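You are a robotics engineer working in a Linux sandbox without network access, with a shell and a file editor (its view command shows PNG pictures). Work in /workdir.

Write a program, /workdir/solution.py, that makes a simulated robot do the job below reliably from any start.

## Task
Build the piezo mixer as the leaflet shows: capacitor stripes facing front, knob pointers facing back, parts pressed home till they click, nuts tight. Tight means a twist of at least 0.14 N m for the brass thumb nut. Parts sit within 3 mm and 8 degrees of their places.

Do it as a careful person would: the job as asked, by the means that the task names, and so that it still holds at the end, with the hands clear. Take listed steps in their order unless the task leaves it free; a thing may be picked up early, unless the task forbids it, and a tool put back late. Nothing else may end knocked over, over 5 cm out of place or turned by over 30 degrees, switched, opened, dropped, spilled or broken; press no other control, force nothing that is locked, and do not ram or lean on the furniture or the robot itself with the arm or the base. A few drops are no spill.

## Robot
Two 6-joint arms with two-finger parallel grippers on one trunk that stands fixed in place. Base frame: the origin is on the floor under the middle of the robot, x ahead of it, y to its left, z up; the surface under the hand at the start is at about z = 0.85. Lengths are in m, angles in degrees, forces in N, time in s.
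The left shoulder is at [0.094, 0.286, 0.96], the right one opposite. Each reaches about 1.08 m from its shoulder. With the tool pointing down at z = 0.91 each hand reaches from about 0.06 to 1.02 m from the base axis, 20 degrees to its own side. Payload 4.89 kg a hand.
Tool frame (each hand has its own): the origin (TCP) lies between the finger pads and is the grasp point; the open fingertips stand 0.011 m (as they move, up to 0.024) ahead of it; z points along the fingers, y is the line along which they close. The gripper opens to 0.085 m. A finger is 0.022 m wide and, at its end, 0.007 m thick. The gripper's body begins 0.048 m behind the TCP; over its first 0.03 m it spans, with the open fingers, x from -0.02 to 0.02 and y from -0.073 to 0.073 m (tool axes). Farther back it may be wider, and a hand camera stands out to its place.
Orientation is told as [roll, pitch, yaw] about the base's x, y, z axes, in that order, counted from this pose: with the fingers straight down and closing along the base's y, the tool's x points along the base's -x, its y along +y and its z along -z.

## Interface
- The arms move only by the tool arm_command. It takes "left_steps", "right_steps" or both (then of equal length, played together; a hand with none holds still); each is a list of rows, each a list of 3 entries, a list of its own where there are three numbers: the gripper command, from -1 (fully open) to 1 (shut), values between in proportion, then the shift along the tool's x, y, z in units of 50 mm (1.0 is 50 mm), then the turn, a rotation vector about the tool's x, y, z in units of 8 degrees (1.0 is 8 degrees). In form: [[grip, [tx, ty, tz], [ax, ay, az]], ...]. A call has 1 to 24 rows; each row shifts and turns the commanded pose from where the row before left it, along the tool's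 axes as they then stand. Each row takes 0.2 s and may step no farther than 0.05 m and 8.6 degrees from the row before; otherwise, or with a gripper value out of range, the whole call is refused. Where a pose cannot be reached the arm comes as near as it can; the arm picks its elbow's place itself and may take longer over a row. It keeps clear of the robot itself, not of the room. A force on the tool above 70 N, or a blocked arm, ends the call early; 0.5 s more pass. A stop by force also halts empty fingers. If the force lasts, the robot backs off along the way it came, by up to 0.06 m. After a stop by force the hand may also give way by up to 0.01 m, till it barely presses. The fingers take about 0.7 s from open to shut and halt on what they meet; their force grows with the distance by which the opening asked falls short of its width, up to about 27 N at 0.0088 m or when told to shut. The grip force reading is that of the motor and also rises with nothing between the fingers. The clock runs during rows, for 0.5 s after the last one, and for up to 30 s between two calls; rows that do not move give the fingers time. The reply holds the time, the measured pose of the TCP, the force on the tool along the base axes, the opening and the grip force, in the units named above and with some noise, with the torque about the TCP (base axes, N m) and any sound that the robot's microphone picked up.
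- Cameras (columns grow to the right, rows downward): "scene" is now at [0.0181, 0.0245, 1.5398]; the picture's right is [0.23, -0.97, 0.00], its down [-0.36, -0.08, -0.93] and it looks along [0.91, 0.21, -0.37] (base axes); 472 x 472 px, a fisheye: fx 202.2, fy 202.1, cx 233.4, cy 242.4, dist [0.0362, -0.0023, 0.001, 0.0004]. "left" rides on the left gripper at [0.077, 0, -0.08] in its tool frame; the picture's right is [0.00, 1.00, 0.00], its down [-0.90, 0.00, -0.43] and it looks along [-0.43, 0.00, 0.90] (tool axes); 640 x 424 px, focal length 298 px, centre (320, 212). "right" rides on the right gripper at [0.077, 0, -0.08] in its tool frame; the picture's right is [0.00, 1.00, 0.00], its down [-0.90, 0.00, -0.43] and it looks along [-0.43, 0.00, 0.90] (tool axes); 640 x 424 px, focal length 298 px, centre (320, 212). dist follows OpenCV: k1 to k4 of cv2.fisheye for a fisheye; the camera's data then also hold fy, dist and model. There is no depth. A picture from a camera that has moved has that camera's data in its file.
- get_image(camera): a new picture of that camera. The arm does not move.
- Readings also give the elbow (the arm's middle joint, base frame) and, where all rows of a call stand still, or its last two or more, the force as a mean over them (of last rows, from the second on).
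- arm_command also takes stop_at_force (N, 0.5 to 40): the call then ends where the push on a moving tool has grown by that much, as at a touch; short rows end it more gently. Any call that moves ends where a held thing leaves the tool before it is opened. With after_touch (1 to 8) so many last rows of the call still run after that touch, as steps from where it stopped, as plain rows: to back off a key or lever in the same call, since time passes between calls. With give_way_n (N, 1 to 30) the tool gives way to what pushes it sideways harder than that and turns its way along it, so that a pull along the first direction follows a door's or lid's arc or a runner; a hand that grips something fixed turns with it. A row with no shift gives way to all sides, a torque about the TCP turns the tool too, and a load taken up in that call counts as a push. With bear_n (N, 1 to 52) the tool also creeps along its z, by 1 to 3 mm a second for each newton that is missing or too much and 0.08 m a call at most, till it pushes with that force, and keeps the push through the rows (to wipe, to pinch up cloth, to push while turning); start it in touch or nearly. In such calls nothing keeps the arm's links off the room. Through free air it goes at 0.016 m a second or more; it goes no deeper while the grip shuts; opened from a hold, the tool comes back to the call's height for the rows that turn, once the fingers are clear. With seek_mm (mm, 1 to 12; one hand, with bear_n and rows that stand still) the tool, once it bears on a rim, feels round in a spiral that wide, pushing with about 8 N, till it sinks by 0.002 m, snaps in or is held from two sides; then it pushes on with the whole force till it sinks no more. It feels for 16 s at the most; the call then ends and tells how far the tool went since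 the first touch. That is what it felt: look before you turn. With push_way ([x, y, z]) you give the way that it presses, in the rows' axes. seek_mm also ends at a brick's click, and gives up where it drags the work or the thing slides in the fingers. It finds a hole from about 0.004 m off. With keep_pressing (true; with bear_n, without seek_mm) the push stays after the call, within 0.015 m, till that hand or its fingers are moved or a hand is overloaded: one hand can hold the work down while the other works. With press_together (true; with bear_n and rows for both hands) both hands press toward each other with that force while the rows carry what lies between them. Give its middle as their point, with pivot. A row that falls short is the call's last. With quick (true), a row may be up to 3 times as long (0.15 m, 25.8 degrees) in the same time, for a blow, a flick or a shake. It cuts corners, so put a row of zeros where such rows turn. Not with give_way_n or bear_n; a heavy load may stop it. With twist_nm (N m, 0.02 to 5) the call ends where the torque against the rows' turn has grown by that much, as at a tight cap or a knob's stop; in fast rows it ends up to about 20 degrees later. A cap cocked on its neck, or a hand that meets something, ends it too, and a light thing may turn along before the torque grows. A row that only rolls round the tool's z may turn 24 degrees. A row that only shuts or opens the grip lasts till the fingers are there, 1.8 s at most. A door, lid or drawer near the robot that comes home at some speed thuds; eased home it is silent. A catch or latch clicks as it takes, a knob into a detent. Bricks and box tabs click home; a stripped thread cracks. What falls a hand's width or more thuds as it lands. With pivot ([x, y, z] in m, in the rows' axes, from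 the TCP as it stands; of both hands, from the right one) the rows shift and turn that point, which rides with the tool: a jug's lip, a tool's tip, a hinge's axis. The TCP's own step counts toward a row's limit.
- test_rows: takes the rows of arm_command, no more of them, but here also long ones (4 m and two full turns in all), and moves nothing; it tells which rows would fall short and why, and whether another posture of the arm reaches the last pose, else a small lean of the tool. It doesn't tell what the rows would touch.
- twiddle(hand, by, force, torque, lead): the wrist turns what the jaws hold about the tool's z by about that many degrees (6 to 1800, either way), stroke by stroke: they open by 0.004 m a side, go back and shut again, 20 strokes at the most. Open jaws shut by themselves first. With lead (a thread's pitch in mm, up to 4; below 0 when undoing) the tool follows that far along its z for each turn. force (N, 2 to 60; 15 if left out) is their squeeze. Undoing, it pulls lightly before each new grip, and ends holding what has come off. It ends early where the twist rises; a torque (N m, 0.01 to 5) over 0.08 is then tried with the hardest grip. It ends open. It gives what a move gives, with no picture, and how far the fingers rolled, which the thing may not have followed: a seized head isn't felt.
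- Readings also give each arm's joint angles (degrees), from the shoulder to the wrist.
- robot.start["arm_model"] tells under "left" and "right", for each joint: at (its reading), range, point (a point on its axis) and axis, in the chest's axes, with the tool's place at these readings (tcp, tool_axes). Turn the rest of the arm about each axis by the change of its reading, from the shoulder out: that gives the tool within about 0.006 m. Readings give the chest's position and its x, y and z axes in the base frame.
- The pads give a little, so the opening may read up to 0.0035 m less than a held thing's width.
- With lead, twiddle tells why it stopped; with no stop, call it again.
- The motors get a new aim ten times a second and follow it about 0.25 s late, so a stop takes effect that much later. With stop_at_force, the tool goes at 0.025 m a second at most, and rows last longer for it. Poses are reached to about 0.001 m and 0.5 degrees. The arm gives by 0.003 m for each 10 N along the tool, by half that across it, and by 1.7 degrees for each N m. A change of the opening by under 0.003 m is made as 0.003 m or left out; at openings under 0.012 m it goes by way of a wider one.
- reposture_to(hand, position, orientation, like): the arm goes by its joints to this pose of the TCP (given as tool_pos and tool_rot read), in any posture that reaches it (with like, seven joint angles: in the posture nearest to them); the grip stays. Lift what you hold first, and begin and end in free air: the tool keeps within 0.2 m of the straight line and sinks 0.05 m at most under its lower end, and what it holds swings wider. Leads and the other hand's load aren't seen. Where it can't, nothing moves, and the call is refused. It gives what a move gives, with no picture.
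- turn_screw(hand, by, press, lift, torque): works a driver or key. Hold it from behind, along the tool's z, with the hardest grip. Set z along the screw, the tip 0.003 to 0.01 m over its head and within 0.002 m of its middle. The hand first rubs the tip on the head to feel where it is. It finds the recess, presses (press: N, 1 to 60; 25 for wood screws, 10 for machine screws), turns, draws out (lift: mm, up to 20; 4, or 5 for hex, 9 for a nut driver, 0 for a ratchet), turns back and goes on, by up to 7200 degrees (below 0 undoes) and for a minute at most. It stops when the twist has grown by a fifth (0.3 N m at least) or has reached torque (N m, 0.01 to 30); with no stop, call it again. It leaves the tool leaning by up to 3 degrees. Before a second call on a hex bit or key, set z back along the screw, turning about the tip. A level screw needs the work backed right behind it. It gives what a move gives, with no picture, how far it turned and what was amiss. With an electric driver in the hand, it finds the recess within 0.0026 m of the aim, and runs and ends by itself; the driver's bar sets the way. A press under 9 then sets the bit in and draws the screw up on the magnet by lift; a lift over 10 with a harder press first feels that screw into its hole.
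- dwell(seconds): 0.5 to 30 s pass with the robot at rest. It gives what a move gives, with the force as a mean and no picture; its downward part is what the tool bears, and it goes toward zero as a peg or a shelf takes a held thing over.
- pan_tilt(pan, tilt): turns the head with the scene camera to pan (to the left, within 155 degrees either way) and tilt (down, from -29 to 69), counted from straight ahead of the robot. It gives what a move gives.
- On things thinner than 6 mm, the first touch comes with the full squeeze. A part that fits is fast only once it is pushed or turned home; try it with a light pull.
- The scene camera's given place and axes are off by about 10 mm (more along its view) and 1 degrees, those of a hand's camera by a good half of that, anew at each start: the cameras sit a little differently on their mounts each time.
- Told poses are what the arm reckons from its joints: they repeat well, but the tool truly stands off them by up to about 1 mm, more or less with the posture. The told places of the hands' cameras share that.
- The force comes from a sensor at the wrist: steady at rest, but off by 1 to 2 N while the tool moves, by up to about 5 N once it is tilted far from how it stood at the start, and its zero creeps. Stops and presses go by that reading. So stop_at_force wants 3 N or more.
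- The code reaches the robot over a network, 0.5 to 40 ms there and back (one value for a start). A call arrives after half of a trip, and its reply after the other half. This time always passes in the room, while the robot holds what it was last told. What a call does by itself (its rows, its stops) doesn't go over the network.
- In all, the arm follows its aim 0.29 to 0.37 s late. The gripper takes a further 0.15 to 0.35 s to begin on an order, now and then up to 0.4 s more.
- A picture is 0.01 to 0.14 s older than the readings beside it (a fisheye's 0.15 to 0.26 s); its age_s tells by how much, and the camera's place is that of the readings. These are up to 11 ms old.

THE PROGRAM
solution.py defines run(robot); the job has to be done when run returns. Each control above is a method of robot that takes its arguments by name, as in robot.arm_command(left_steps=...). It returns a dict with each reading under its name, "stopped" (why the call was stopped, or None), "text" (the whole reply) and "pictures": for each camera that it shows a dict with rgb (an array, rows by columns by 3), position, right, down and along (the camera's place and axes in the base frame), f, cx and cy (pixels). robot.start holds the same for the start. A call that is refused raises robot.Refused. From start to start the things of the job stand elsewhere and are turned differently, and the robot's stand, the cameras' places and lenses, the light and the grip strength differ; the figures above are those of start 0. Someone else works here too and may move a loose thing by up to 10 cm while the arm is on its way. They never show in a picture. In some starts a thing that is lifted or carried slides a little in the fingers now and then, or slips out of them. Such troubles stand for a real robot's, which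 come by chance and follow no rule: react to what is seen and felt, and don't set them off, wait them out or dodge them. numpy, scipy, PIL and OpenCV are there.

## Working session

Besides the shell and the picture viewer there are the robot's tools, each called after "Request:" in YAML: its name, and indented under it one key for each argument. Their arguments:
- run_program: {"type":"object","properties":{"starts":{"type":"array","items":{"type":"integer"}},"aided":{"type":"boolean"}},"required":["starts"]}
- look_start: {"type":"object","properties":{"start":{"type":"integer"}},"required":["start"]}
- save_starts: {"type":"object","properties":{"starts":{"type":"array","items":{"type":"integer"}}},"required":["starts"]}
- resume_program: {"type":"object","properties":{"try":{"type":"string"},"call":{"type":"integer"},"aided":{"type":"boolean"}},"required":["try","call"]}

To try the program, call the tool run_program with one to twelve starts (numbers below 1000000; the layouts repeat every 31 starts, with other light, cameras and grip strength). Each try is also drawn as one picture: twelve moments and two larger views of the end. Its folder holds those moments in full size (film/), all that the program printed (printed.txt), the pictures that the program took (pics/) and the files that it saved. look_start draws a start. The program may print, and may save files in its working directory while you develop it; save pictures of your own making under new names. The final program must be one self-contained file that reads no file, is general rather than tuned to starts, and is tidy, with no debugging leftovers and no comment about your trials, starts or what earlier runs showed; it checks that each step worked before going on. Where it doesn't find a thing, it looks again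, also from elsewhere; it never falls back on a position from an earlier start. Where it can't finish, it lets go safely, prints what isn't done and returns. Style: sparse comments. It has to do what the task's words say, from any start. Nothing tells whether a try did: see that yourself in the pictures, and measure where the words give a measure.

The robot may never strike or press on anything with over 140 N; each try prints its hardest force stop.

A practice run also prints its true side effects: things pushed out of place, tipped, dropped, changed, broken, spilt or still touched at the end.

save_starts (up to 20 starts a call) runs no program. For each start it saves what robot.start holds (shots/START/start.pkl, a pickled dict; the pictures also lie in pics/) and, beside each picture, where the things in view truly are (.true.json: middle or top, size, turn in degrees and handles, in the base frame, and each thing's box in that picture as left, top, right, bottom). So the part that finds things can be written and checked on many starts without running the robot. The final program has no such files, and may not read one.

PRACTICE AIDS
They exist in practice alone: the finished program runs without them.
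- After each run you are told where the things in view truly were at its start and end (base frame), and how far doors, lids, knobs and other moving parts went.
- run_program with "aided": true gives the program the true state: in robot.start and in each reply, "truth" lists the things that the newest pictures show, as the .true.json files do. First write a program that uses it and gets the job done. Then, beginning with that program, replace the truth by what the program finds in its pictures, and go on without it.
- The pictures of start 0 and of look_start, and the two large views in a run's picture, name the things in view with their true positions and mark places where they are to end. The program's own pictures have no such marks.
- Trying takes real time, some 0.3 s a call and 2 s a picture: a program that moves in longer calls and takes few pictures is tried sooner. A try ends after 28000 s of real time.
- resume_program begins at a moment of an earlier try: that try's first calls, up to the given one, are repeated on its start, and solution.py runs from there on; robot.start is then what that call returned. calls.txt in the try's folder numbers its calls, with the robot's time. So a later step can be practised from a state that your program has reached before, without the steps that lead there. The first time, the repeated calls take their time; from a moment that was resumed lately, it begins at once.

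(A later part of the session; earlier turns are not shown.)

```bash
cd /workdir && wc -l src/*.py && cat src/10_kin.py src/20_shape.py src/25_parts.py
```

```text
  123 src/10_kin.py
   73 src/15_colour.py
  156 src/20_shape.py
  117 src/25_parts.py
  156 src/30_fit.py
  145 src/40_find.py
  157 src/45_bench.py
   93 src/50_room.py
  101 src/55_grasp.py
   87 src/60_arm.py
   54 src/65_kinds.py
   68 src/70_route.py
  385 src/80_job.py
 1715 total
import copy
import functools
import math

import cv2
import numpy as np
from scipy.optimize import linear_sum_assignment
from scipy.spatial.transform import Rotation

MM = 0.001
TABLE = 0.85
EX, EY, EZ = np.eye(3)
DOWN = np.diag([-1.0, 1.0, -1.0])
SIDE = {"left": 1, "right": -1}
JOINT_LOW = np.array([-165, -90, 10, -60, 12, -171])
JOINT_HIGH = np.array([165, 107, 158, 268, 165, 171])


class Trouble(Exception):
    """A step didn't go as planned."""


def rot(axis, degrees):
    return cv2.Rodrigues(np.asarray(axis, float) * math.radians(degrees))[0]


def rotvec(R):
    return Rotation.from_matrix(R).as_rotvec(degrees=True)


def unit(v):
    return v / (np.linalg.norm(v, axis=-1, keepdims=True) + 1e-12)


def pose(p=(0, 0, 0), R=None):
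    T = np.eye(4)
    T[:3, 3] = p
    if R is not None:
        T[:3, :3] = R
    return T


def inv(T):
    return pose(-T[:3, :3].T @ T[:3, 3], T[:3, :3].T)


def apply(T, points):
    return np.asarray(points) @ T[:3, :3].T + T[:3, 3]


def shifted(T, by):
    T = np.array(T)
    T[..., :3, 3] += by
    return T


def gap_between(A, B):
    """How far apart two poses are, in m and degrees."""
    return np.linalg.norm(A[:3, 3] - B[:3, 3]), np.linalg.norm(rotvec(A[:3, :3].T @ B[:3, :3]))


def line(A, B, step=0.04, turn=7.5):
    """Poses from A (left out) to B."""
    distance, angle = gap_between(A, B)
    count = max(1, math.ceil(distance / step), math.ceil(angle / turn))
    axis = rotvec(A[:3, :3].T @ B[:3, :3])
    return [pose(A[:3, 3] + t * (B[:3, 3] - A[:3, 3]), A[:3, :3] @ rot(axis, t)) for t in np.arange(1, count + 1) / count]


def dot(a, b):
    return (a * b).sum(-1)


def shoulder(side):
    return np.array([0.06, 0.42 * SIDE[side], 0.96])


def joints_for(side, T):
    """Joint angles (degrees) of tool poses, and whether each lies in range."""
    s = SIDE[side]
    T = np.asarray(T).reshape(-1, 4, 4)
    x, z = T[:, :3, 0], T[:, :3, 2]
    wrist = T[:, :3, 3] - 0.242 * z - shoulder(side)
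    r = np.maximum(np.hypot(wrist[:, 0], wrist[:, 1]), 0.135)
    head = np.arctan2(wrist[:, 1], wrist[:, 0]) + s * np.arcsin(0.134 / r)
    out = np.stack([np.cos(head), np.sin(head), 0 * head], 1)
    across = np.cross(EZ, out)
    link = unit(np.cross(z, across))
    a, b = dot(wrist - 0.1 * link, out), (wrist - 0.1 * link)[:, 2]
    elbow = np.arccos(np.clip((a * a + b * b - 0.425**2 - 0.392**2) / (2 * 0.425 * 0.392), -1, 1))
    lift = np.arctan2(a, b) - np.arctan2(0.392 * np.sin(elbow), 0.425 + 0.392 * np.cos(elbow))
    bend = lift + elbow + np.pi / 2 - np.arctan2(dot(link, out), link[:, 2])
    bend = (bend + 1.35) % (2 * np.pi) - 1.35
    swing = np.pi / 2 + np.arcsin(np.clip(s * dot(z, across), -1, 1))
    spin = s * np.arctan2(dot(np.cross(link, x), z), -dot(link, x))
    q = np.degrees(np.stack([-s * head, lift, elbow, bend, swing, spin], 1))
    return q, ((q > JOINT_LOW) & (q < JOINT_HIGH)).all(1) & (r > 0.2)


def chain(side, q):
    """Tool poses and the corner points of the arm at joint angles."""
    s = SIDE[side]
    q = np.radians(np.asarray(q, float).reshape(-1, 6))
    head = -s * q[:, 0]
    out = np.stack([np.cos(head), np.sin(head), 0 * head], 1)
    across = np.cross(EZ, out)

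    def leaning(angle):
        return out * np.sin(angle)[:, None] + EZ * np.cos(angle)[:, None]

    inward = -s * across
    top = shoulder(side) + 0.138 * inward
    elbow = top + 0.425 * leaning(q[:, 1])
    fore = elbow - 0.131 * inward
    fore_end = fore + 0.392 * leaning(q[:, 1] + q[:, 2])
    knee = fore_end + 0.127 * inward
    link = leaning(q[:, 1] + q[:, 2] + np.pi / 2 - q[:, 3])
    wrist = knee + 0.1 * link
    z = np.cross(across, link) * np.sin(q[:, 4:5]) + inward * np.cos(q[:, 4:5])
    x = -link * np.cos(q[:, 5:]) + s * np.cross(z, link) * np.sin(q[:, 5:])
    T = np.tile(np.eye(4), (len(q), 1, 1))
    T[:, :3] = np.stack([x, np.cross(z, x), z, wrist + 0.242 * z], -1)
    return T, np.stack([top, elbow, fore, fore_end, knee, wrist], 1)


class Solid:
    """A convex prism in mm: an outline in x, y between two heights."""

    def __init__(self, outline, low, high, paint, smooth=False, at=None, seen=True):
        self.outline, self.low, self.high = np.array(outline, float) * MM, low * MM, high * MM
        self.paint, self.smooth, self.seen = paint, smooth, seen
        self.at = np.eye(4) if at is None else at
        self.flat = high - low < 0.3

    def moved(self, T):
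        twin = copy.copy(self)
        twin.at = T @ self.at
        return twin

    def sides(self):
        a, b = self.outline, np.roll(self.outline, -1, 0)
        return a, b, unit(np.c_[b[:, 1] - a[:, 1], a[:, 0] - b[:, 0], 0 * a[:, 0]])

    def corners(self):
        return apply(self.at, [(x, y, z) for x, y in self.outline for z in (self.low, self.high)])

    def planes(self):
        a, _, n = self.sides()
        every = 3 if len(a) > 12 else 1
        normals = np.r_[n[::every], [EZ, -EZ]]
        offsets = np.r_[dot(n[:, :2], a)[::every] * (0.97 if every > 1 else 1), self.high, -self.low]
        if every > 1:
            offsets[:-2] += 0.03 * normals[:-2, :2] @ a.mean(0)
        normals = normals @ self.at[:3, :3].T
        planes = np.c_[normals, offsets + normals @ self.at[:3, 3]]
        return planes[np.arange(14) % len(planes)]

    def edges(self, step):
        """Rows of point, direction, both faces' normals, and whether it shows only as an outline."""
        a, b, n = self.sides()
        rows = []

        def add(p, q, n1, n2, only_outline=False):
            count = max(1, round(np.linalg.norm(q - p) / step))
            for t in (np.arange(count) + 0.5) / count:
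                rows.append(np.r_[p + t * (q - p), unit(q - p), n1, n2, only_outline])

        for i in range(len(a)):
            add(np.r_[a[i], self.high], np.r_[b[i], self.high], EZ, EZ if self.flat else n[i])
            if not self.flat:
                add(np.r_[b[i], self.low], np.r_[a[i], self.low], -EZ, n[i])
                add(np.r_[a[i], self.low], np.r_[a[i], self.high], n[i - 1], n[i], self.smooth)
        rows = np.array(rows)
        rows[:, :12] = (rows[:, :12].reshape(-1, 3) @ self.at[:3, :3].T).reshape(-1, 12)
        rows[:, :3] += self.at[:3, 3]
        return rows

    def skin(self, step):
        """Rows of point, normal and area that cover the surface."""
        a, b, n = self.sides()

        def spread(length):
            count = max(1, round(length / step))
            return (np.arange(count) + 0.5) / count

        rows = []
        if not self.flat:
            every = max(1, min(3, round(step / np.linalg.norm(b[0] - a[0])))) if len(a) > 12 else 1
            for i in range(0, len(a), every):
                along, up = spread(np.linalg.norm(b[i] - a[i])), spread(self.high - self.low)
                area = every * np.linalg.norm(b[i] - a[i]) * (self.high - self.low) / len(along) / len(up)
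                rows += [np.r_[a[i] + s * (b[i] - a[i]), self.low + t * (self.high - self.low), n[i], area]
                         for s in along for t in up]
        corner, size = a.min(0), np.ptp(a, axis=0)
        grid = np.array([corner + size * (s, t) for s in spread(size[0]) for t in spread(size[1])])
        area = size.prod() / len(grid)
        for p in grid[(grid @ n[:, :2].T <= dot(n[:, :2], a)).all(1)]:
            rows.append(np.r_[p, self.high, EZ, area])
            if not self.flat:
                rows.append(np.r_[p, self.low, -EZ, area])
        rows = np.array(rows)
        rows[:, :3], rows[:, 3:6] = apply(self.at, rows[:, :3]), rows[:, 3:6] @ self.at[:3, :3].T
        return rows


def hull(points):
    return cv2.convexHull(np.float32(points))[:, 0]


def box(x, y, width, depth, low, high, paint, **more):
    corners = np.array([(-1, -1), (1, -1), (1, 1), (-1, 1)]) * (width / 2, depth / 2)
    return Solid(corners + (x, y), low, high, paint, **more)


def drum(x, y, across, low, high, paint, corners=None, **more):
    count = corners or (36 if across > 8 else 12)
    turn = (np.arange(count) + 0.5) * 2 * np.pi / count
    outline = np.c_[np.cos(turn), np.sin(turn)] * across / 2 + (x, y)
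    return Solid(outline, low, high, paint, smooth=corners is None, **more)


def spot(x, y, across, height, paint):
    return drum(x, y, across, height, height + 0.05, paint)


def patch(x, y, width, depth, height, paint, **more):
    return box(x, y, width, depth, height, height + 0.05, paint, **more)


class Shape:
    """A rigid thing made of solids, with samples of its edges and of its surface."""

    def __init__(self, solids, edge_step=1.5, skin_step=3.0):
        self.solids = solids
        self.all_corners = [s.corners() for s in solids]
        self.corners = [c for s, c in zip(solids, self.all_corners) if not s.flat]
        self.planes = np.array([s.planes() for s in solids if not s.flat], np.float32)
        edges = [s.edges(edge_step * MM) for s in solids if s.seen]
        self.edges = np.concatenate(edges or [np.zeros((0, 13))])
        self.edge_of = np.repeat([i for i, s in enumerate(solids) if s.seen], [len(e) for e in edges]).astype(int)
        outside = self.depth(self.edges[:, :3]) > -0.2 * MM
        self.edges, self.edge_of = self.edges[outside], self.edge_of[outside]
        skins = [s.skin(skin_step * MM) for s in solids]
        skin_of = np.repeat(np.arange(len(solids)), [len(s) for s in skins])
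        self.skin = np.concatenate(skins)
        above = self.skin[:, :3] + 0.02 * MM * self.skin[:, 3:6]
        outside = self.depth(above, np.array([s.planes() for s in solids], np.float32)) > 0
        self.skin, self.paints = self.skin[outside], np.array([PAINT[s.paint] for s in solids])[skin_of[outside]]
        self.points = self.skin[:, :3]
        self.outer = np.concatenate(self.corners)
        self.middle = (self.outer.min(0) + self.outer.max(0)) / 2
        self.radius = np.linalg.norm(self.outer - self.middle, axis=1).max()

    def drop_covered_skin(self):
        """Keeps only the surface that is open to the sky."""
        free = ~self.hides(self.points + MM * self.skin[:, 3:6], 10 * EZ)
        self.skin, self.paints = self.skin[free], self.paints[free]

    def depth(self, points, planes=None):
        """Signed distance (never too large) from points to the shape."""
        planes = self.planes if planes is None else planes
        points = np.asarray(points, np.float32)
        nearest = np.full(points.shape[:-1], 1.0, np.float32)
        for p in planes:
            nearest = np.minimum(nearest, (points @ p[:, :3].T - p[:, 3]).max(-1))
        return nearest

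    def hides(self, points, eye):
        """Whether the shape lies between each point and the eye."""
        rays = (eye - points).astype(np.float32)
        start = points.astype(np.float32) + unit(rays) * 0.4 * MM
        hidden = np.zeros(len(points), bool)
        aside = np.linalg.norm(np.cross(unit(rays), self.middle - points), axis=1)
        for p in self.planes if (aside < self.radius).any() else ():
            speed = rays @ p[:, :3].T + 1e-12
            t = (p[:, 3] - 0.05 * MM - start @ p[:, :3].T) / speed
            enter = np.where(speed < 0, t, 0).max(1)
            hidden |= enter < np.where(speed > 0, t, 1).min(1)
        return hidden


# Shapes in mm. The chassis' x runs to the mixer's right, its y to the back; z starts at the table.
COLOURS = ("red", "yellow", "green", "blue")
CHANNEL_X = dict(zip(COLOURS, (-80, -44, -8, 28)))
BOARD, SOCKET_TOP, SLOT_TOP, POST_TOP, STUD_TOP, SHAFT_TOP = 16, 23.6, 25, 58.5, 69.5, 71.5
CAP_SOCKETS = ((8, 52), (50, 52))
MODULE_SOCKET = (82, 12)
BATTERY_BAY = (-62, 52)
POSTS = ((-117, -62), (117, -62), (117, 62), (-117, 62))
SHAFTS = {**{c: (x, -46) for c, x in CHANNEL_X.items()}, "black": (74, -36)}
ACROSS = pose(R=np.array([EY, EZ, EX]).T)
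LENS = pose((0.077, 0, -0.08), np.array([[0, -0.9031, -0.4295], [1, 0, 0], [0, -0.4295, 0.9031]]))


def chassis_solids():
    solids = [box(0, 0, 260, 150, 0, 14, "black"), box(0, 0, 252, 142, 14, BOARD, "board"),
              box(0, -73.5, 260, 3, 14, 34.5, "black")]
    for colour, x in CHANNEL_X.items():
        solids += [box(x, 0, 10, 40, BOARD, SLOT_TOP, "black"), patch(x, -27.5, 14, 7, BOARD, colour),
                   patch(x, 0, 1.8, 30, SLOT_TOP, "black")]
    for x, y in CAP_SOCKETS:
        solids += [box(x, y, 24, 24, BOARD, SOCKET_TOP, "white")]
        solids += [spot(x, y + dy, 2.3, SOCKET_TOP, "black") for dy in (-5, 5)]
    x, y = MODULE_SOCKET
    solids += [box(x, y, 30, 30, BOARD, SOCKET_TOP, "white")]
    solids += [spot(x + dx, y + dy, 2.3, SOCKET_TOP, "black") for dx in (-9, 9) for dy in (-9, 9)]
    x, y = BATTERY_BAY
    for end in (-1, 1):
        solids += [box(x + 25.8 * end, y, 2, 31, BOARD, 22.7, "black")]
        solids += [box(x + 20 * end, y + dy, 12, 2, BOARD, 22.7, "black") for dy in (-14.6, 14.6)]
    solids += [box(x + 27.6, y, 1.4, 22, BOARD, 32, "steel")]
    for x, y in POSTS:
        solids += [drum(x, y, 11, BOARD, POST_TOP, "brass", 6), drum(x, y, 4.5, POST_TOP, STUD_TOP, "steel")]
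    for x, y in SHAFTS.values():
        solids += [box(x, y, 13, 13, BOARD, 48, "teal"), drum(x, y, 8, 48, 60.5, "steel"),
                   drum(x, y, 5.8, 60.5, SHAFT_TOP, "steel"), box(x, -64, 16, 16, BOARD, 32, "black")]
    return solids


def panel_solids():
    solids = [box(0, 0, 260.5, 150.3, 0.4, 2, "grey"), box(0, 6.5, 52, 29.4, 2, 21.7, "black"),
              patch(0, 6.5, 47, 25, 21.7, "cream")]
    solids += [spot(x, y, 6, 2, "black") for x, y in POSTS]
    solids += [spot(x, y, 10.6, 2, "black") for x, y in SHAFTS.values()]
    return solids + [patch(x, -66, 20, 6, 2, colour) for colour, x in CHANNEL_X.items()]


def battery_solids():
    return [box(-7, 0, 32, 26, 0, 17, "teal"), box(16, 0, 14, 26, 0, 17, "white"),
            box(24.5, 0, 3, 18, 5.5, 11.5, "steel", seen=False)]


def capacitor_solids():
    """The stripe faces -y; z starts at the can's foot."""
    return [drum(0, 0, 21.3, 0, 24.8, "purple"), box(0, -9.8, 9.3, 2.2, 0.3, 25.3, "white"), spot(0, 0, 17, 24.8, "lid"),
            drum(0, -5, 1.8, -7, 0, "steel", seen=False), drum(0, 5, 1.8, -7, 0, "steel", seen=False)]


def module_solids():
    pins = [drum(x, y, 1.8, -7, 0, "brass", seen=False) for x in (-9, 9) for y in (-9, 9)]
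    return [box(0, 0, 27.8, 27.8, 0, 16.3, "orange"), *pins]


def card_solids(colour):
    """The faces lie along x; z starts at the collar's foot."""
    return [box(0, 0, 11.6, 34, 5.9, 27.2, colour), box(0, 0, 10, 40, 0, 3, "black"),
            box(0, 0, 1.6, 38.3, 3, 27.5, "board"), box(0, 0, 1.4, 29.3, -7.8, 0, "contacts")]


def nut_solids():
    return [drum(0, 0, 20, 0, 10, "brass"), spot(0, 0, 5.3, 10, "black")]


def knob_solids(colour):
    """The pointer faces +y."""
    across = 26 if colour == "black" else 19
    return [drum(0, 0, across, 0, 16, colour), patch(0, across / 4, 2.6, across / 2, 16, "white"),
            box(0, across / 2, 2.6, 0.8, 2, 16, "white", seen=False), drum(0, 0, 6, -0.4, 0, "black", seen=False)]


def rack_solids():
    slits = [patch(x, 41.5, 2, 30, 14, "black") for x in (-49.5, -16.5, 16.5, 49.5)]
    return [box(0, 0, 136, 124, 0, 3, "pink"), box(0, -35.5, 136, 53, 3, 14, "pink"), box(0, 41, 136, 42, 3, 14, "pink"), *slits]


def finger_reach(opening):
    """How far the fingertips stand ahead of the TCP."""
    return (np.sqrt(57.5**2 - (opening / MM / 2 - 5.5) ** 2) - 33) * MM


def fingertip_solids(opening):
    half, tip = opening / MM / 2, finger_reach(opening) / MM
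    corner = [(6 + 5 * math.cos(a), tip - 5 + 5 * math.sin(a)) for a in np.radians((0, 30, 60, 90))]
    outline = [(-11, tip - 37.5), (11, tip - 37.5), *corner, *[(-x, z) for x, z in corner[::-1]]]
    upright = pose(R=rot(EX, 90))
    layers = ((half, half + 1.4), (half + 1.4, half + 6.6))
    return [Solid(outline, *sorted((s * a, s * b)), "pad", smooth=True, at=upright) for s in (-1, 1) for a, b in layers]


def finger_solids(opening, shut=None):
    """Both fingers with their links, as they sweep from opening to shut; the first four are the fingertips."""
    shut = opening if shut is None else shut
    inner, half, tip, back = shut / MM / 2, opening / MM / 2, finger_reach(shut) / MM, finger_reach(opening) / MM
    layers = ((11, [(inner, back - 38), (half + 8, back - 38), (half + 7, tip), (inner, tip)]),
              (10, [(half + 6, back - 47), (half + 31, back - 47), (half + 10, back - 13), (half + 6, back - 10)]),
              (14, [(inner, back - 51), (half + 32, back - 57), (half + 31, back - 47), (half + 22, back - 33),
                    (inner, back - 37)]),
              (20, [(6, -90), (62, -90), (max(62, half + 31), -72), (half + 31, back - 54), (inner, back - 50),
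                    (6, -70)]))
    return [Solid(hull(np.array(outline) * (s, 1)), -width, width, "pad", at=ACROSS)
            for width, outline in layers for s in (-1, 1)]


def body_solids():
    return [box(0, 0, 60, 76, -142, -68, "pad"), drum(0, 0, 78, -150, -90, "pad"), box(-38, 0, 26, 32, -117, -78, "pad"),
            box(0, 0, 30, 30, -28, 2, "pad", at=LENS), box(55, 0, 60, 16, -125, -95, "pad")]
```

```bash
cd /workdir && cat src/15_colour.py | cut -c1-200 && cat src/30_fit.py src/40_find.py
```

```text
# Colours relative to the mat's: redness, blueness and log brightness, then the lower triangle of their spread.
PAINTS = {
    "mat": (-0.001, 0.001, 0.005, 0.015, 0, 0.013, 0.002, 0.004, 0.132),
    "pad": (0.136, 0.002, -0.569, 0.023, -0.002, 0.017, 0.219, 0.114, 0.422),
    "paper": (0.159, -0.007, 0.686, 0.013, -0.002, 0.013, 0, 0.003, 0.155),
    "black": (0.095, -0.01, -0.617, 0.071, 0.002, 0.035, 0.217, 0.017, 0.356),
    "board": (-0.145, -0.14, -0.489, 0.099, 0.03, 0.024, 0.108, -0.02, 0.256),
    "red": (0.535, -0.017, 0.037, 0.068, -0.003, 0.014, 0.004, 0.004, 0.157),
    "yellow": (0.271, -0.22, 0.427, 0.028, -0.029, 0.026, 0.027, 0.016, 0.161),
    "green": (-0.154, -0.185, -0.172, 0.047, 0.024, 0.023, 0.064, -0.022, 0.154),
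    "blue": (-0.036, 0.214, -0.041, 0.031, -0.019, 0.029, 0.067, 0.026, 0.154),
    "white": (0.165, -0.016, 0.657, 0.024, 0.001, 0.02, 0.085, 0.062, 0.229),
    "steel": (0.083, -0.014, -0.089, 0.064, 0.004, 0.024, 0.303, 0.047, 0.271),
    "brass": (0.25, -0.156, -0.026, 0.064, -0.015, 0.03, 0.16, 0.076, 0.195),
    "teal": (-0.118, -0.002, -0.46, 0.072, 0.003, 0.029, 0.161, 0.244, 0.394),
    "purple": (0.214, 0.102, -0.056, 0.049, 0.025, 0.064, -0.108, -0.168, 0.223),
    "lid": (0.159, -0.02, 0.219, 0.013, 0.001, 0.02, 0, -0.011, 0.175),
    "orange": (0.417, -0.128, 0.285, 0.043, -0.02, 0.015, 0.049, -0.005, 0.151),
    "grey": (0.159, -0.007, 0.686, 0.013, -0.002, 0.013, 0, 0.003, 0.155),
    "cream": (0.196, -0.065, 0.805, 0.015, -0.004, 0.014, 0.005, 0.005, 0.16),
    "contacts": (0.151, -0.112, -0.17, 0.06, -0.02, 0.024, 0.089, 0.001, 0.194),
    "pink": (0.31, 0.031, 0.476, 0.016, 0, 0.012, -0.024, -0.012, 0.184),
}
PAINT = {name: index for index, name in enumerate(PAINTS)}
BIN_LOW, BIN_STEP, BINS = np.float32([-0.7, -0.7, -2.4]), np.float32([0.0175, 0.0175, 0.15]), (96, 80, 28)


def likelihoods():
    """Log likelihoods of colour codes: for each paint, and for a pixel that probably shows that paint."""
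    centres = BIN_LOW + BIN_STEP * (np.indices(BINS, np.float32).reshape(3, -1).T + 0.5)
    rows = []
    for numbers in PAINTS.values():
        root = np.zeros((3, 3))
        root[np.tril_indices(3)] = numbers[3:]
        distance = (((centres - numbers[:3]) @ np.linalg.inv(root).T) ** 2).sum(1)
        rows.append(0.075 / root.diagonal().prod() * (1 + distance / 4) ** -3.5)
    rows = np.float32(rows)
    other = 0.1 * rows.mean(0) + 0.02
    return np.log(rows + 0.5 * other), np.log(0.8 * rows + other)


LIKELIHOOD, GROUND = likelihoods()


def disc(radius):
    return cv2.getStructuringElement(cv2.MORPH_ELLIPSE, (2 * radius + 1, 2 * radius + 1))


def mat_tint(rgb):
    """The mat's colour, with green as 1, in a picture that shows much of it."""
    rgb = rgb[rgb[..., 1] > 35] + 1
    ratio = rgb / rgb[:, 1:2]
    ratio = ratio[(np.abs(np.log(ratio) - (-0.5, 0, 0)) < 0.27).all(1)]
    return np.median(ratio, 0) if len(ratio) > 1000 else np.float32([0.6, 1, 1])


def colour_features(rgb, tint):
    """Each pixel's colour relative to that of the mat around it."""
    rgb = cv2.GaussianBlur(rgb, (0, 0), 0.6) / np.float32(tint)
    total = rgb.sum(2) + 25
    chroma, level = (rgb[..., ::2] - rgb[..., 1:2]) / total[..., None], np.log(total)
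    mat = cv2.erode(np.float32(np.abs(chroma).max(2) < 0.04), disc(2))
    small = cv2.resize(np.dstack([mat * level, mat]), None, fx=0.125, fy=0.125, interpolation=cv2.INTER_AREA)
    near = cv2.GaussianBlur(small, (0, 0), 4) + 0.05 * cv2.GaussianBlur(small, (0, 0), 16)
    near += 0.01 * small.mean((0, 1)) + np.float32([1e-4 * level.mean(), 1e-4])
    return np.dstack([chroma, level - cv2.resize(near[..., 0] / near[..., 1], level.shape[::-1])])


def colour_codes(rgb, tint):
    bins = ((colour_features(rgb, tint) - BIN_LOW) / BIN_STEP).astype(np.int32)
    return np.ravel_multi_index(np.moveaxis(bins, 2, 0), BINS, mode="clip").astype(np.int32)


def twist_pose(twist):
    return pose(twist[:3], cv2.Rodrigues(np.array(twist[3:], float))[0])


def pose_twist(T):
    return np.r_[T[:3, 3], np.radians(rotvec(T[:3, :3]))]


def adjoint(T):
    R = T[:3, :3]
    return np.block([[R, np.cross(T[:3, 3], R.T).T], [np.zeros((3, 3)), R]])


def spread(mm, degrees):
    """The information matrix of a pose that is known to so many mm and degrees."""
    return np.diag(1 / np.r_[np.ones(3) * mm * MM, np.radians(np.ones(3) * degrees)] ** 2)


class View:
    """A picture of a hand camera."""

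    def __init__(self, picture, mount, tint=None):
        axes = np.stack([picture["right"], picture["down"], picture["along"]], 1)
        self.told = pose(picture["position"], Rotation.from_matrix(axes).as_matrix())
        self.mount = mount
        self.f, self.centre = picture["f"], np.array([picture["cx"], picture["cy"]]) - 0.5
        self.rgb = np.asarray(picture["rgb"], np.float32)
        self.size = np.array(self.rgb.shape[1::-1])
        self.tint = mat_tint(self.rgb) if tint is None else tint
        self.code = colour_codes(self.rgb, self.tint)
        self.hands, self.known = [], []

    @property
    def camera(self):
        return self.told @ self.mount

    def pixels(self, local):
        return local[..., :2] / np.maximum(local[..., 2:], 0.01) * self.f + self.centre

    def project(self, points):
        return self.pixels(apply(inv(self.camera), points))

    def inside(self, px, margin=2):
        return ((px > margin) & (px < self.size - 1 - margin)).all(-1)

    def expect(self, known):
        """Draws known things into the view: they hide what lies lower, and explain their own colours."""
        self.known = self.hands + known
        self.cover = np.full(self.code.shape, TABLE - 0.01, np.float32)
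        self.paint = np.full(self.code.shape, PAINT["mat"], np.uint8)
        solids = [(apply(T, corners), solid.paint) for shape, T in self.known
                  for solid, corners in zip(shape.solids, shape.all_corners)]
        for corners, paint in sorted(solids, key=lambda s: s[0][:, 2].max()):
            outline = np.rint(hull(np.clip(self.project(corners), -5000, 5000))).astype(np.int32)
            cv2.fillConvexPoly(self.cover, outline, corners[:, 2].max() - 3 * MM)
            cv2.fillConvexPoly(self.paint, outline, PAINT[paint])
        ground = GROUND[self.paint, self.code]
        self.ground = np.where(cv2.dilate(self.cover, disc(2)) > TABLE, cv2.dilate(ground, disc(2)), ground)

    def evidence(self, shape, poses):
        """For each pose: the log odds of the shape's colours, summed over its pixels, and how many of these show."""
        poses = np.float32(poses).reshape(-1, 4, 4)
        skin, to_camera = np.float32(shape.skin), np.float32(inv(self.camera)) @ poses
        turn = to_camera[:, :3, :3].transpose(0, 2, 1)
        local = skin[:, :3] @ turn + to_camera[:, None, :3, 3]
        depth = np.maximum(local[..., 2], 0.01)
        area = np.maximum(-np.einsum("npk,npk->np", skin[:, 3:6] @ turn, local), 0) * skin[:, 6] * self.f**2 / depth**3
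        u, v = ((local[..., k] / depth * self.f + (self.centre[k] + 0.5)).astype(np.int32) for k in (0, 1))
        shown = (u >= 0) & (u < self.size[0]) & (v >= 0) & (v < self.size[1])
        pixel = (v * self.size[0] + u) * shown
        area *= shown & (poses[:, 2, :3] @ skin[:, :3].T + poses[:, 2, 3:] > self.cover.take(pixel))
        odds = LIKELIHOOD.take(shape.paints * LIKELIHOOD.shape[1] + self.code.take(pixel)) - self.ground.take(pixel)
        return (np.clip(odds, -2, 2) * area).sum(1), area.sum(1)

    def edge_samples(self, shape, T):
        """Indices of the shape's edge samples that this view shows."""
        to_camera = inv(self.camera) @ T
        eye = inv(to_camera)[:3, 3]
        rows = shape.edges
        ray = unit(eye - rows[:, :3])
        first, second = dot(ray, rows[:, 6:9]), dot(ray, rows[:, 9:12])
        shown = np.where(rows[:, 12] > 0, first * second < 0, np.maximum(first, second) > 0.12)
        local = apply(to_camera, rows[:, :3])
        index = np.flatnonzero(shown & self.inside(self.pixels(local), 4) & (local[:, 2] > 0.03))
        for other, at in [(shape, T), *self.known]:
            into = inv(at) @ T
            index = index[~other.hides(apply(into, rows[index, :3]), apply(into, eye))]
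        return index

    def match(self, shape, T, index, reach):
        """For edge samples: the offset to the picture's edge, its weight, and its change with a camera-frame twist."""
        to_camera = inv(self.camera) @ T
        rows = shape.edges[index]
        local = apply(to_camera, rows[:, :3])
        px = self.pixels(local)
        along = unit(self.pixels(local + 1e-4 * rows[:, 3:6] @ to_camera[:3, :3].T) - px)
        normal = along[:, ::-1] * (1, -1)
        steps = np.arange(-2 * math.ceil(2 * reach + 1.5), 2 * math.ceil(2 * reach + 1.5) + 1) / 2
        across = px[:, None] + steps[:, None] * normal[:, None]
        profile = sum(cv2.remap(self.rgb, (across + s * along[:, None]).astype(np.float32), None, cv2.INTER_LINEAR)
                      for s in (-1, 0, 1)) / 3
        change = profile[:, 4:] + profile[:, 3:-1] - profile[:, 1:-3] - profile[:, :-4]
        strength, steps = np.linalg.norm(change, axis=2) / 2, steps[3:-3]
        before, peak, after = strength[:, :-2], strength[:, 1:-1], strength[:, 2:]
        merit = ((peak >= before) & (peak > after)) * peak / (peak + 25) * np.exp(-0.5 * (steps / reach) ** 2)
        best = merit.argmax(1)
        before, peak, after = (v[np.arange(len(best)), best] for v in (before, peak, after))
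        offset = steps[best] + 0.25 * np.clip((before - after) / (before - 2 * peak + after - 1e-6), -1, 1)
        weight = (merit.max(1) > 0) * peak**2 / (peak**2 + 14**2)
        slope = np.c_[normal, -dot(normal, local[:, :2]) / local[:, 2]] * self.f / local[:, 2:]
        return offset, weight, np.c_[slope, np.cross(local, slope)]

    def equations(self, shape, T, index, reach):
        """Normal equations for a camera-frame twist of the shape, and the share of its edges that are found."""
        if len(index) < 8:
            return np.zeros((6, 6)), np.zeros(6), 0.0
        offset, weight, jacobian = self.match(shape, T, index, reach)
        found = float(np.mean(weight * np.exp(-0.5 * (offset / 0.8) ** 2)))
        weight = weight / (1 + (offset / (0.6 * reach)) ** 2) ** 2
        return jacobian.T * weight @ jacobian, jacobian.T @ (weight * offset), found


def fit_edges(views, shape, T, prior, reaches=(3, 2, 1.2, 0.8), anchor=None):
    """Refines a pose; prior tells how well the anchor (T itself if none) is known, in the shape's axes."""
    anchor = T if anchor is None else anchor
    for reach in reaches:
        samples = [view.edge_samples(shape, T) for view in views]
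        for _ in range(3):
            H, g, found = prior.copy(), -prior @ pose_twist(inv(anchor) @ T), 0.0
            for view, index in zip(views, samples):
                h, b, share = view.equations(shape, T, index, reach)
                A = adjoint(inv(view.camera) @ T)
                H, g, found = H + A.T @ h @ A, g + A.T @ b, found + share * len(index)
            T = T @ twist_pose(np.linalg.solve(H, g))
    return T, found / max(1, sum(map(len, samples)))


def rough_mount(view, tips):
    """The shift of a camera on its mount that lays the fingertips' edges on those in its picture."""
    tool = view.told @ inv(LENS)
    index = view.edge_samples(tips, tool)[::2]
    local = apply(inv(LENS), tips.edges[index, :3])
    along = unit(view.pixels(local + 1e-4 * tips.edges[index, 3:6] @ LENS[:3, :3]) - view.pixels(local))
    grey = cv2.GaussianBlur(np.log(view.rgb.mean(2) + 20), (0, 0), 1.0)
    gradient = np.dstack([cv2.Sobel(grey, -1, 1, 0), cv2.Sobel(grey, -1, 0, 1)]) / 8
    gradient /= np.linalg.norm(gradient, axis=2, keepdims=True) + 0.03
    best = np.zeros(3)
    for reach, step in ((15, 1.0), (1, 0.25)):
        axis = np.arange(-reach, reach + step, step) * MM
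        shifts = best + np.stack(np.meshgrid(axis, axis, axis), -1).reshape(-1, 3)
        px = view.pixels(local - shifts[:, None]).astype(np.float32)
        found = cv2.remap(gradient, px, None, cv2.INTER_LINEAR)
        best = shifts[np.abs(dot(found, along[:, ::-1] * (1, -1))).mean(1).argmax()]
    return pose(best)


RANDOM = np.random.default_rng(0)


class Form:
    """What a kind of thing looks like, and how it can lie: turned by one of rests, the usual one first."""

    def __init__(self, solids, paint, step, rests=(np.eye(3),), spin=0, yaw=1, stand=0):
        self.shape, self.sketch = Shape(solids, min(2, step / 2), step / 2), Shape(solids, 99, step)
        self.paint, self.rests = PAINT[paint], rests
        self.spin, self.yaw, self.stand = spin, yaw, stand * MM
        self.middle, self.radius = self.shape.middle, self.shape.radius
        self.large = self.radius > 0.05
        if self.large:
            self.shape.drop_covered_skin()
            self.sketch.drop_covered_skin()
        self.body = Shape([s for s in solids if s.seen], 99, 1.5 * step).points
        main = self.sketch.skin[self.sketch.paints == self.paint]
        self.area, self.heart = main[:, 6].sum() / (1.5 if self.large else 3), main[:, :3].mean(0)

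    def gap(self, poses, ground):
        """How far the thing is above the table, or above the relief of what lies there; pins may sink into that."""
        poses = np.reshape(poses, (-1, 4, 4))
        gap = (poses[:, 2, :3] @ self.shape.outer.T).min(1) + poses[:, 2, 3] - TABLE - self.stand
        if ground is None:
            return gap
        points = self.body @ poses[:, :3, :3].transpose(0, 2, 1) + poses[:, None, :3, 3]
        inner = 0.85 * points + 0.15 * points.mean(1, keepdims=True)
        return np.minimum(gap, (points[..., 2] - ground.under(inner, 0)).min(1))

    def rested(self, poses, ground=None, level=True):
        """The poses lifted out of the ground; level ones are also let down on it."""
        gap = self.gap(poses, ground)
        return shifted(poses, -(gap if level else np.minimum(gap, 0))[:, None] * EZ)

    def at(self, centres, turns):
        poses = np.tile(np.eye(4), (len(turns), 1, 1))
        poses[:, :3, :3], poses[:, :3, 3] = turns, centres - turns @ self.middle
        return poses

    def lying(self, point, rests, step, ground=None):
        """Level poses at a point, at every so many degrees."""
        turns = np.array([rot(EZ, yaw) @ rest for rest in rests for yaw in range(0, 360, step)])
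        return self.rested(self.at(point, turns), ground)

    def play(self, mm, degrees, level):
        """How far a pose may be off: mm and degrees along the base's axes, then degrees about its own axis."""
        free, tilt = not level or self.stand > 0, min(degrees, 0.1 * mm / self.radius)
        return np.array([mm, mm, free * min(mm, 3), free * tilt, free * tilt, self.yaw * degrees, 2 * self.spin * degrees])

    def settled(self, T, ground):
        """The pose set level on the ground if it nearly is, and whether it is."""
        up = T[2, :3]
        level = max([*np.eye(3), *-np.eye(3), self.spin * unit(up * (1, 1, 0))], key=up.dot)
        upright = self.at(apply(T, self.middle), (T[:3, :3] @ Rotation.align_vectors(up, level)[0].as_matrix())[None])
        if level @ up > math.cos(math.radians(6)) and abs(self.gap(upright, ground)[0]) < 3 * MM:
            return self.rested(upright, ground)[0], True
        return T, False


def evidence(views, shape, poses):
    return sum(np.array(view.evidence(shape, poses)) for view in views)


def likeness(views, form, T):
    """The mean log odds of a thing's pixels, from -2 to 2, and their number."""
    odds, area = evidence(views, form.shape, T)[:, 0]
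    return odds / (area + 20), area


def climb(views, form, shape, seeds, play, ground=None, axes=np.eye(3), brood=240):
    """The pose that best explains the colours; play is a first step: mm and degrees along axes, then spin."""
    poses, value = seeds, evidence(views, shape, seeds)[0]
    for keep, scale in ((24, 1), (16, 0.8), (10, 0.6), (6, 0.4), (3, 0.3), (2, 0.2), (1, 0.12), (1, 0.07)):
        best = np.argsort(-value)[:keep]
        poses, value = poses[best], value[best]
        parents = np.repeat(poses, brood // keep, 0)
        noise = RANDOM.standard_normal((len(parents), 7)) * play * scale
        turn, spin = (Rotation.from_rotvec(v, degrees=True).as_matrix() for v in (noise[:, 3:6] @ axes.T, noise[:, 6:] * EZ))
        centres = parents[:, :3, :3] @ form.middle + parents[:, :3, 3] + MM * noise[:, :3] @ axes.T
        children = form.at(centres, turn @ parents[:, :3, :3] @ spin)
        if ground is not None:
            children = form.rested(children, ground, level=play[2] == 0)
        values = np.c_[value, evidence(views, shape, children)[0].reshape(len(poses), -1)]
        family = np.concatenate([poses[:, None], children.reshape(len(poses), -1, 4, 4)], 1)
        poses, value = family[np.arange(len(poses)), values.argmax(1)], values.max(1)
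    return poses[0], value[0]


def information(form, T, play, axes=np.eye(3)):
    """A play as climb takes it, as an information matrix in the thing's axes."""
    into = adjoint(inv(T) @ pose(apply(T, form.middle), axes))
    covariance = into @ np.linalg.inv(spread(np.maximum(play[:3], 0.05), np.maximum(play[3:6], 0.03))) @ into.T
    covariance[5, 5] += math.radians(play[6]) ** 2
    return np.linalg.inv(covariance)


def sightings(views, form):
    """Points where the views show patches of a thing's main colour, the best first."""
    found = []
    for view in views:
        odds = LIKELIHOOD[form.paint].take(view.code) - view.ground
        mask = np.uint8((odds > 1) & (view.cover < TABLE + 0.08) & (view.paint != PAINT["paper"]))
        mask = cv2.morphologyEx(mask, cv2.MORPH_OPEN, np.ones((2, 2), np.uint8))
        count, label, _, centres = cv2.connectedComponentsWithStats(cv2.dilate(mask, disc(3)))
        eye = view.camera[:3, 3]
        for area, centre in zip(np.bincount(label[mask > 0], minlength=count)[1:], centres[1:]):
            ray = view.camera[:3, :3] @ np.r_[(centre - view.centre) / view.f, 1]
            height = max(TABLE, view.cover[int(centre[1]), int(centre[0])]) + 0.01
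            depth = (eye[2] - height) / max(-ray[2], 0.01)
            share = area * (depth / view.f) ** 2 / form.area
            if 0.06 < share < 3:
                found.append((abs(math.log(share)), eye + depth * ray))
    points = []
    for _, point in sorted(found, key=lambda f: f[0]):
        if all(np.linalg.norm(point - other) > form.radius for other in points):
            points.append(point)
    return points


def pose_near(views, form, point, ground=None, hints=()):
    """The likeliest pose of a thing whose main colour shows at a point, and whether it rests level."""
    step = 0.2 * form.radius / MM
    flat, free = form.play(step, 10, True) * (1, 1, 0, 0, 0, 1, 1), form.play(step, 12, False)
    tries = []
    for rests, handicap in ((form.rests[:1], 0), (form.rests[1:], 0.08))[:len(form.rests)]:
        seeds = form.lying(point, rests, 20)
        seeds = form.rested(shifted(seeds, seeds[:, :3, :3] @ (form.middle - form.heart)), ground)
        tries.append((*climb(views, form, form.sketch, seeds, flat, ground), handicap))
    if ground is not None:
        tumbled = form.at(point + RANDOM.normal(0, 3 * MM, (600, 3)), Rotation.random(600, RANDOM).as_matrix())
        for seeds in (np.array([T for T, _, _ in tries] + list(hints)), form.rested(tumbled, ground, level=False)):
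            T, _ = climb(views, form, form.sketch, seeds, free, ground)
            tries.append((*climb(views, form, form.sketch, T[None], free / 2, ground), 0.15))
    return form.settled(max(tries, key=lambda t: t[1] - t[2] * abs(t[1]))[0], ground)


def refit(views, form, T, play, ground=None, axes=np.eye(3), any_spin=False):
    """Refines a pose by colours, then by edges; also gives the share of its edges that are found."""
    if not form.large:
        spins = np.array([pose(R=rot(EZ, angle)) for angle in range(0, 360 if any_spin and form.spin else 1, 10)])
        T, _ = climb(views, form, form.sketch, T @ spins, play, ground, axes)
        T, _ = climb(views, form, form.shape, T[None], play / 3, ground, axes, brood=48)
    return fit_edges(views, form.shape, T, information(form, T, play, axes), (3, 2, 1.2, 0.8)[not form.large:])
```

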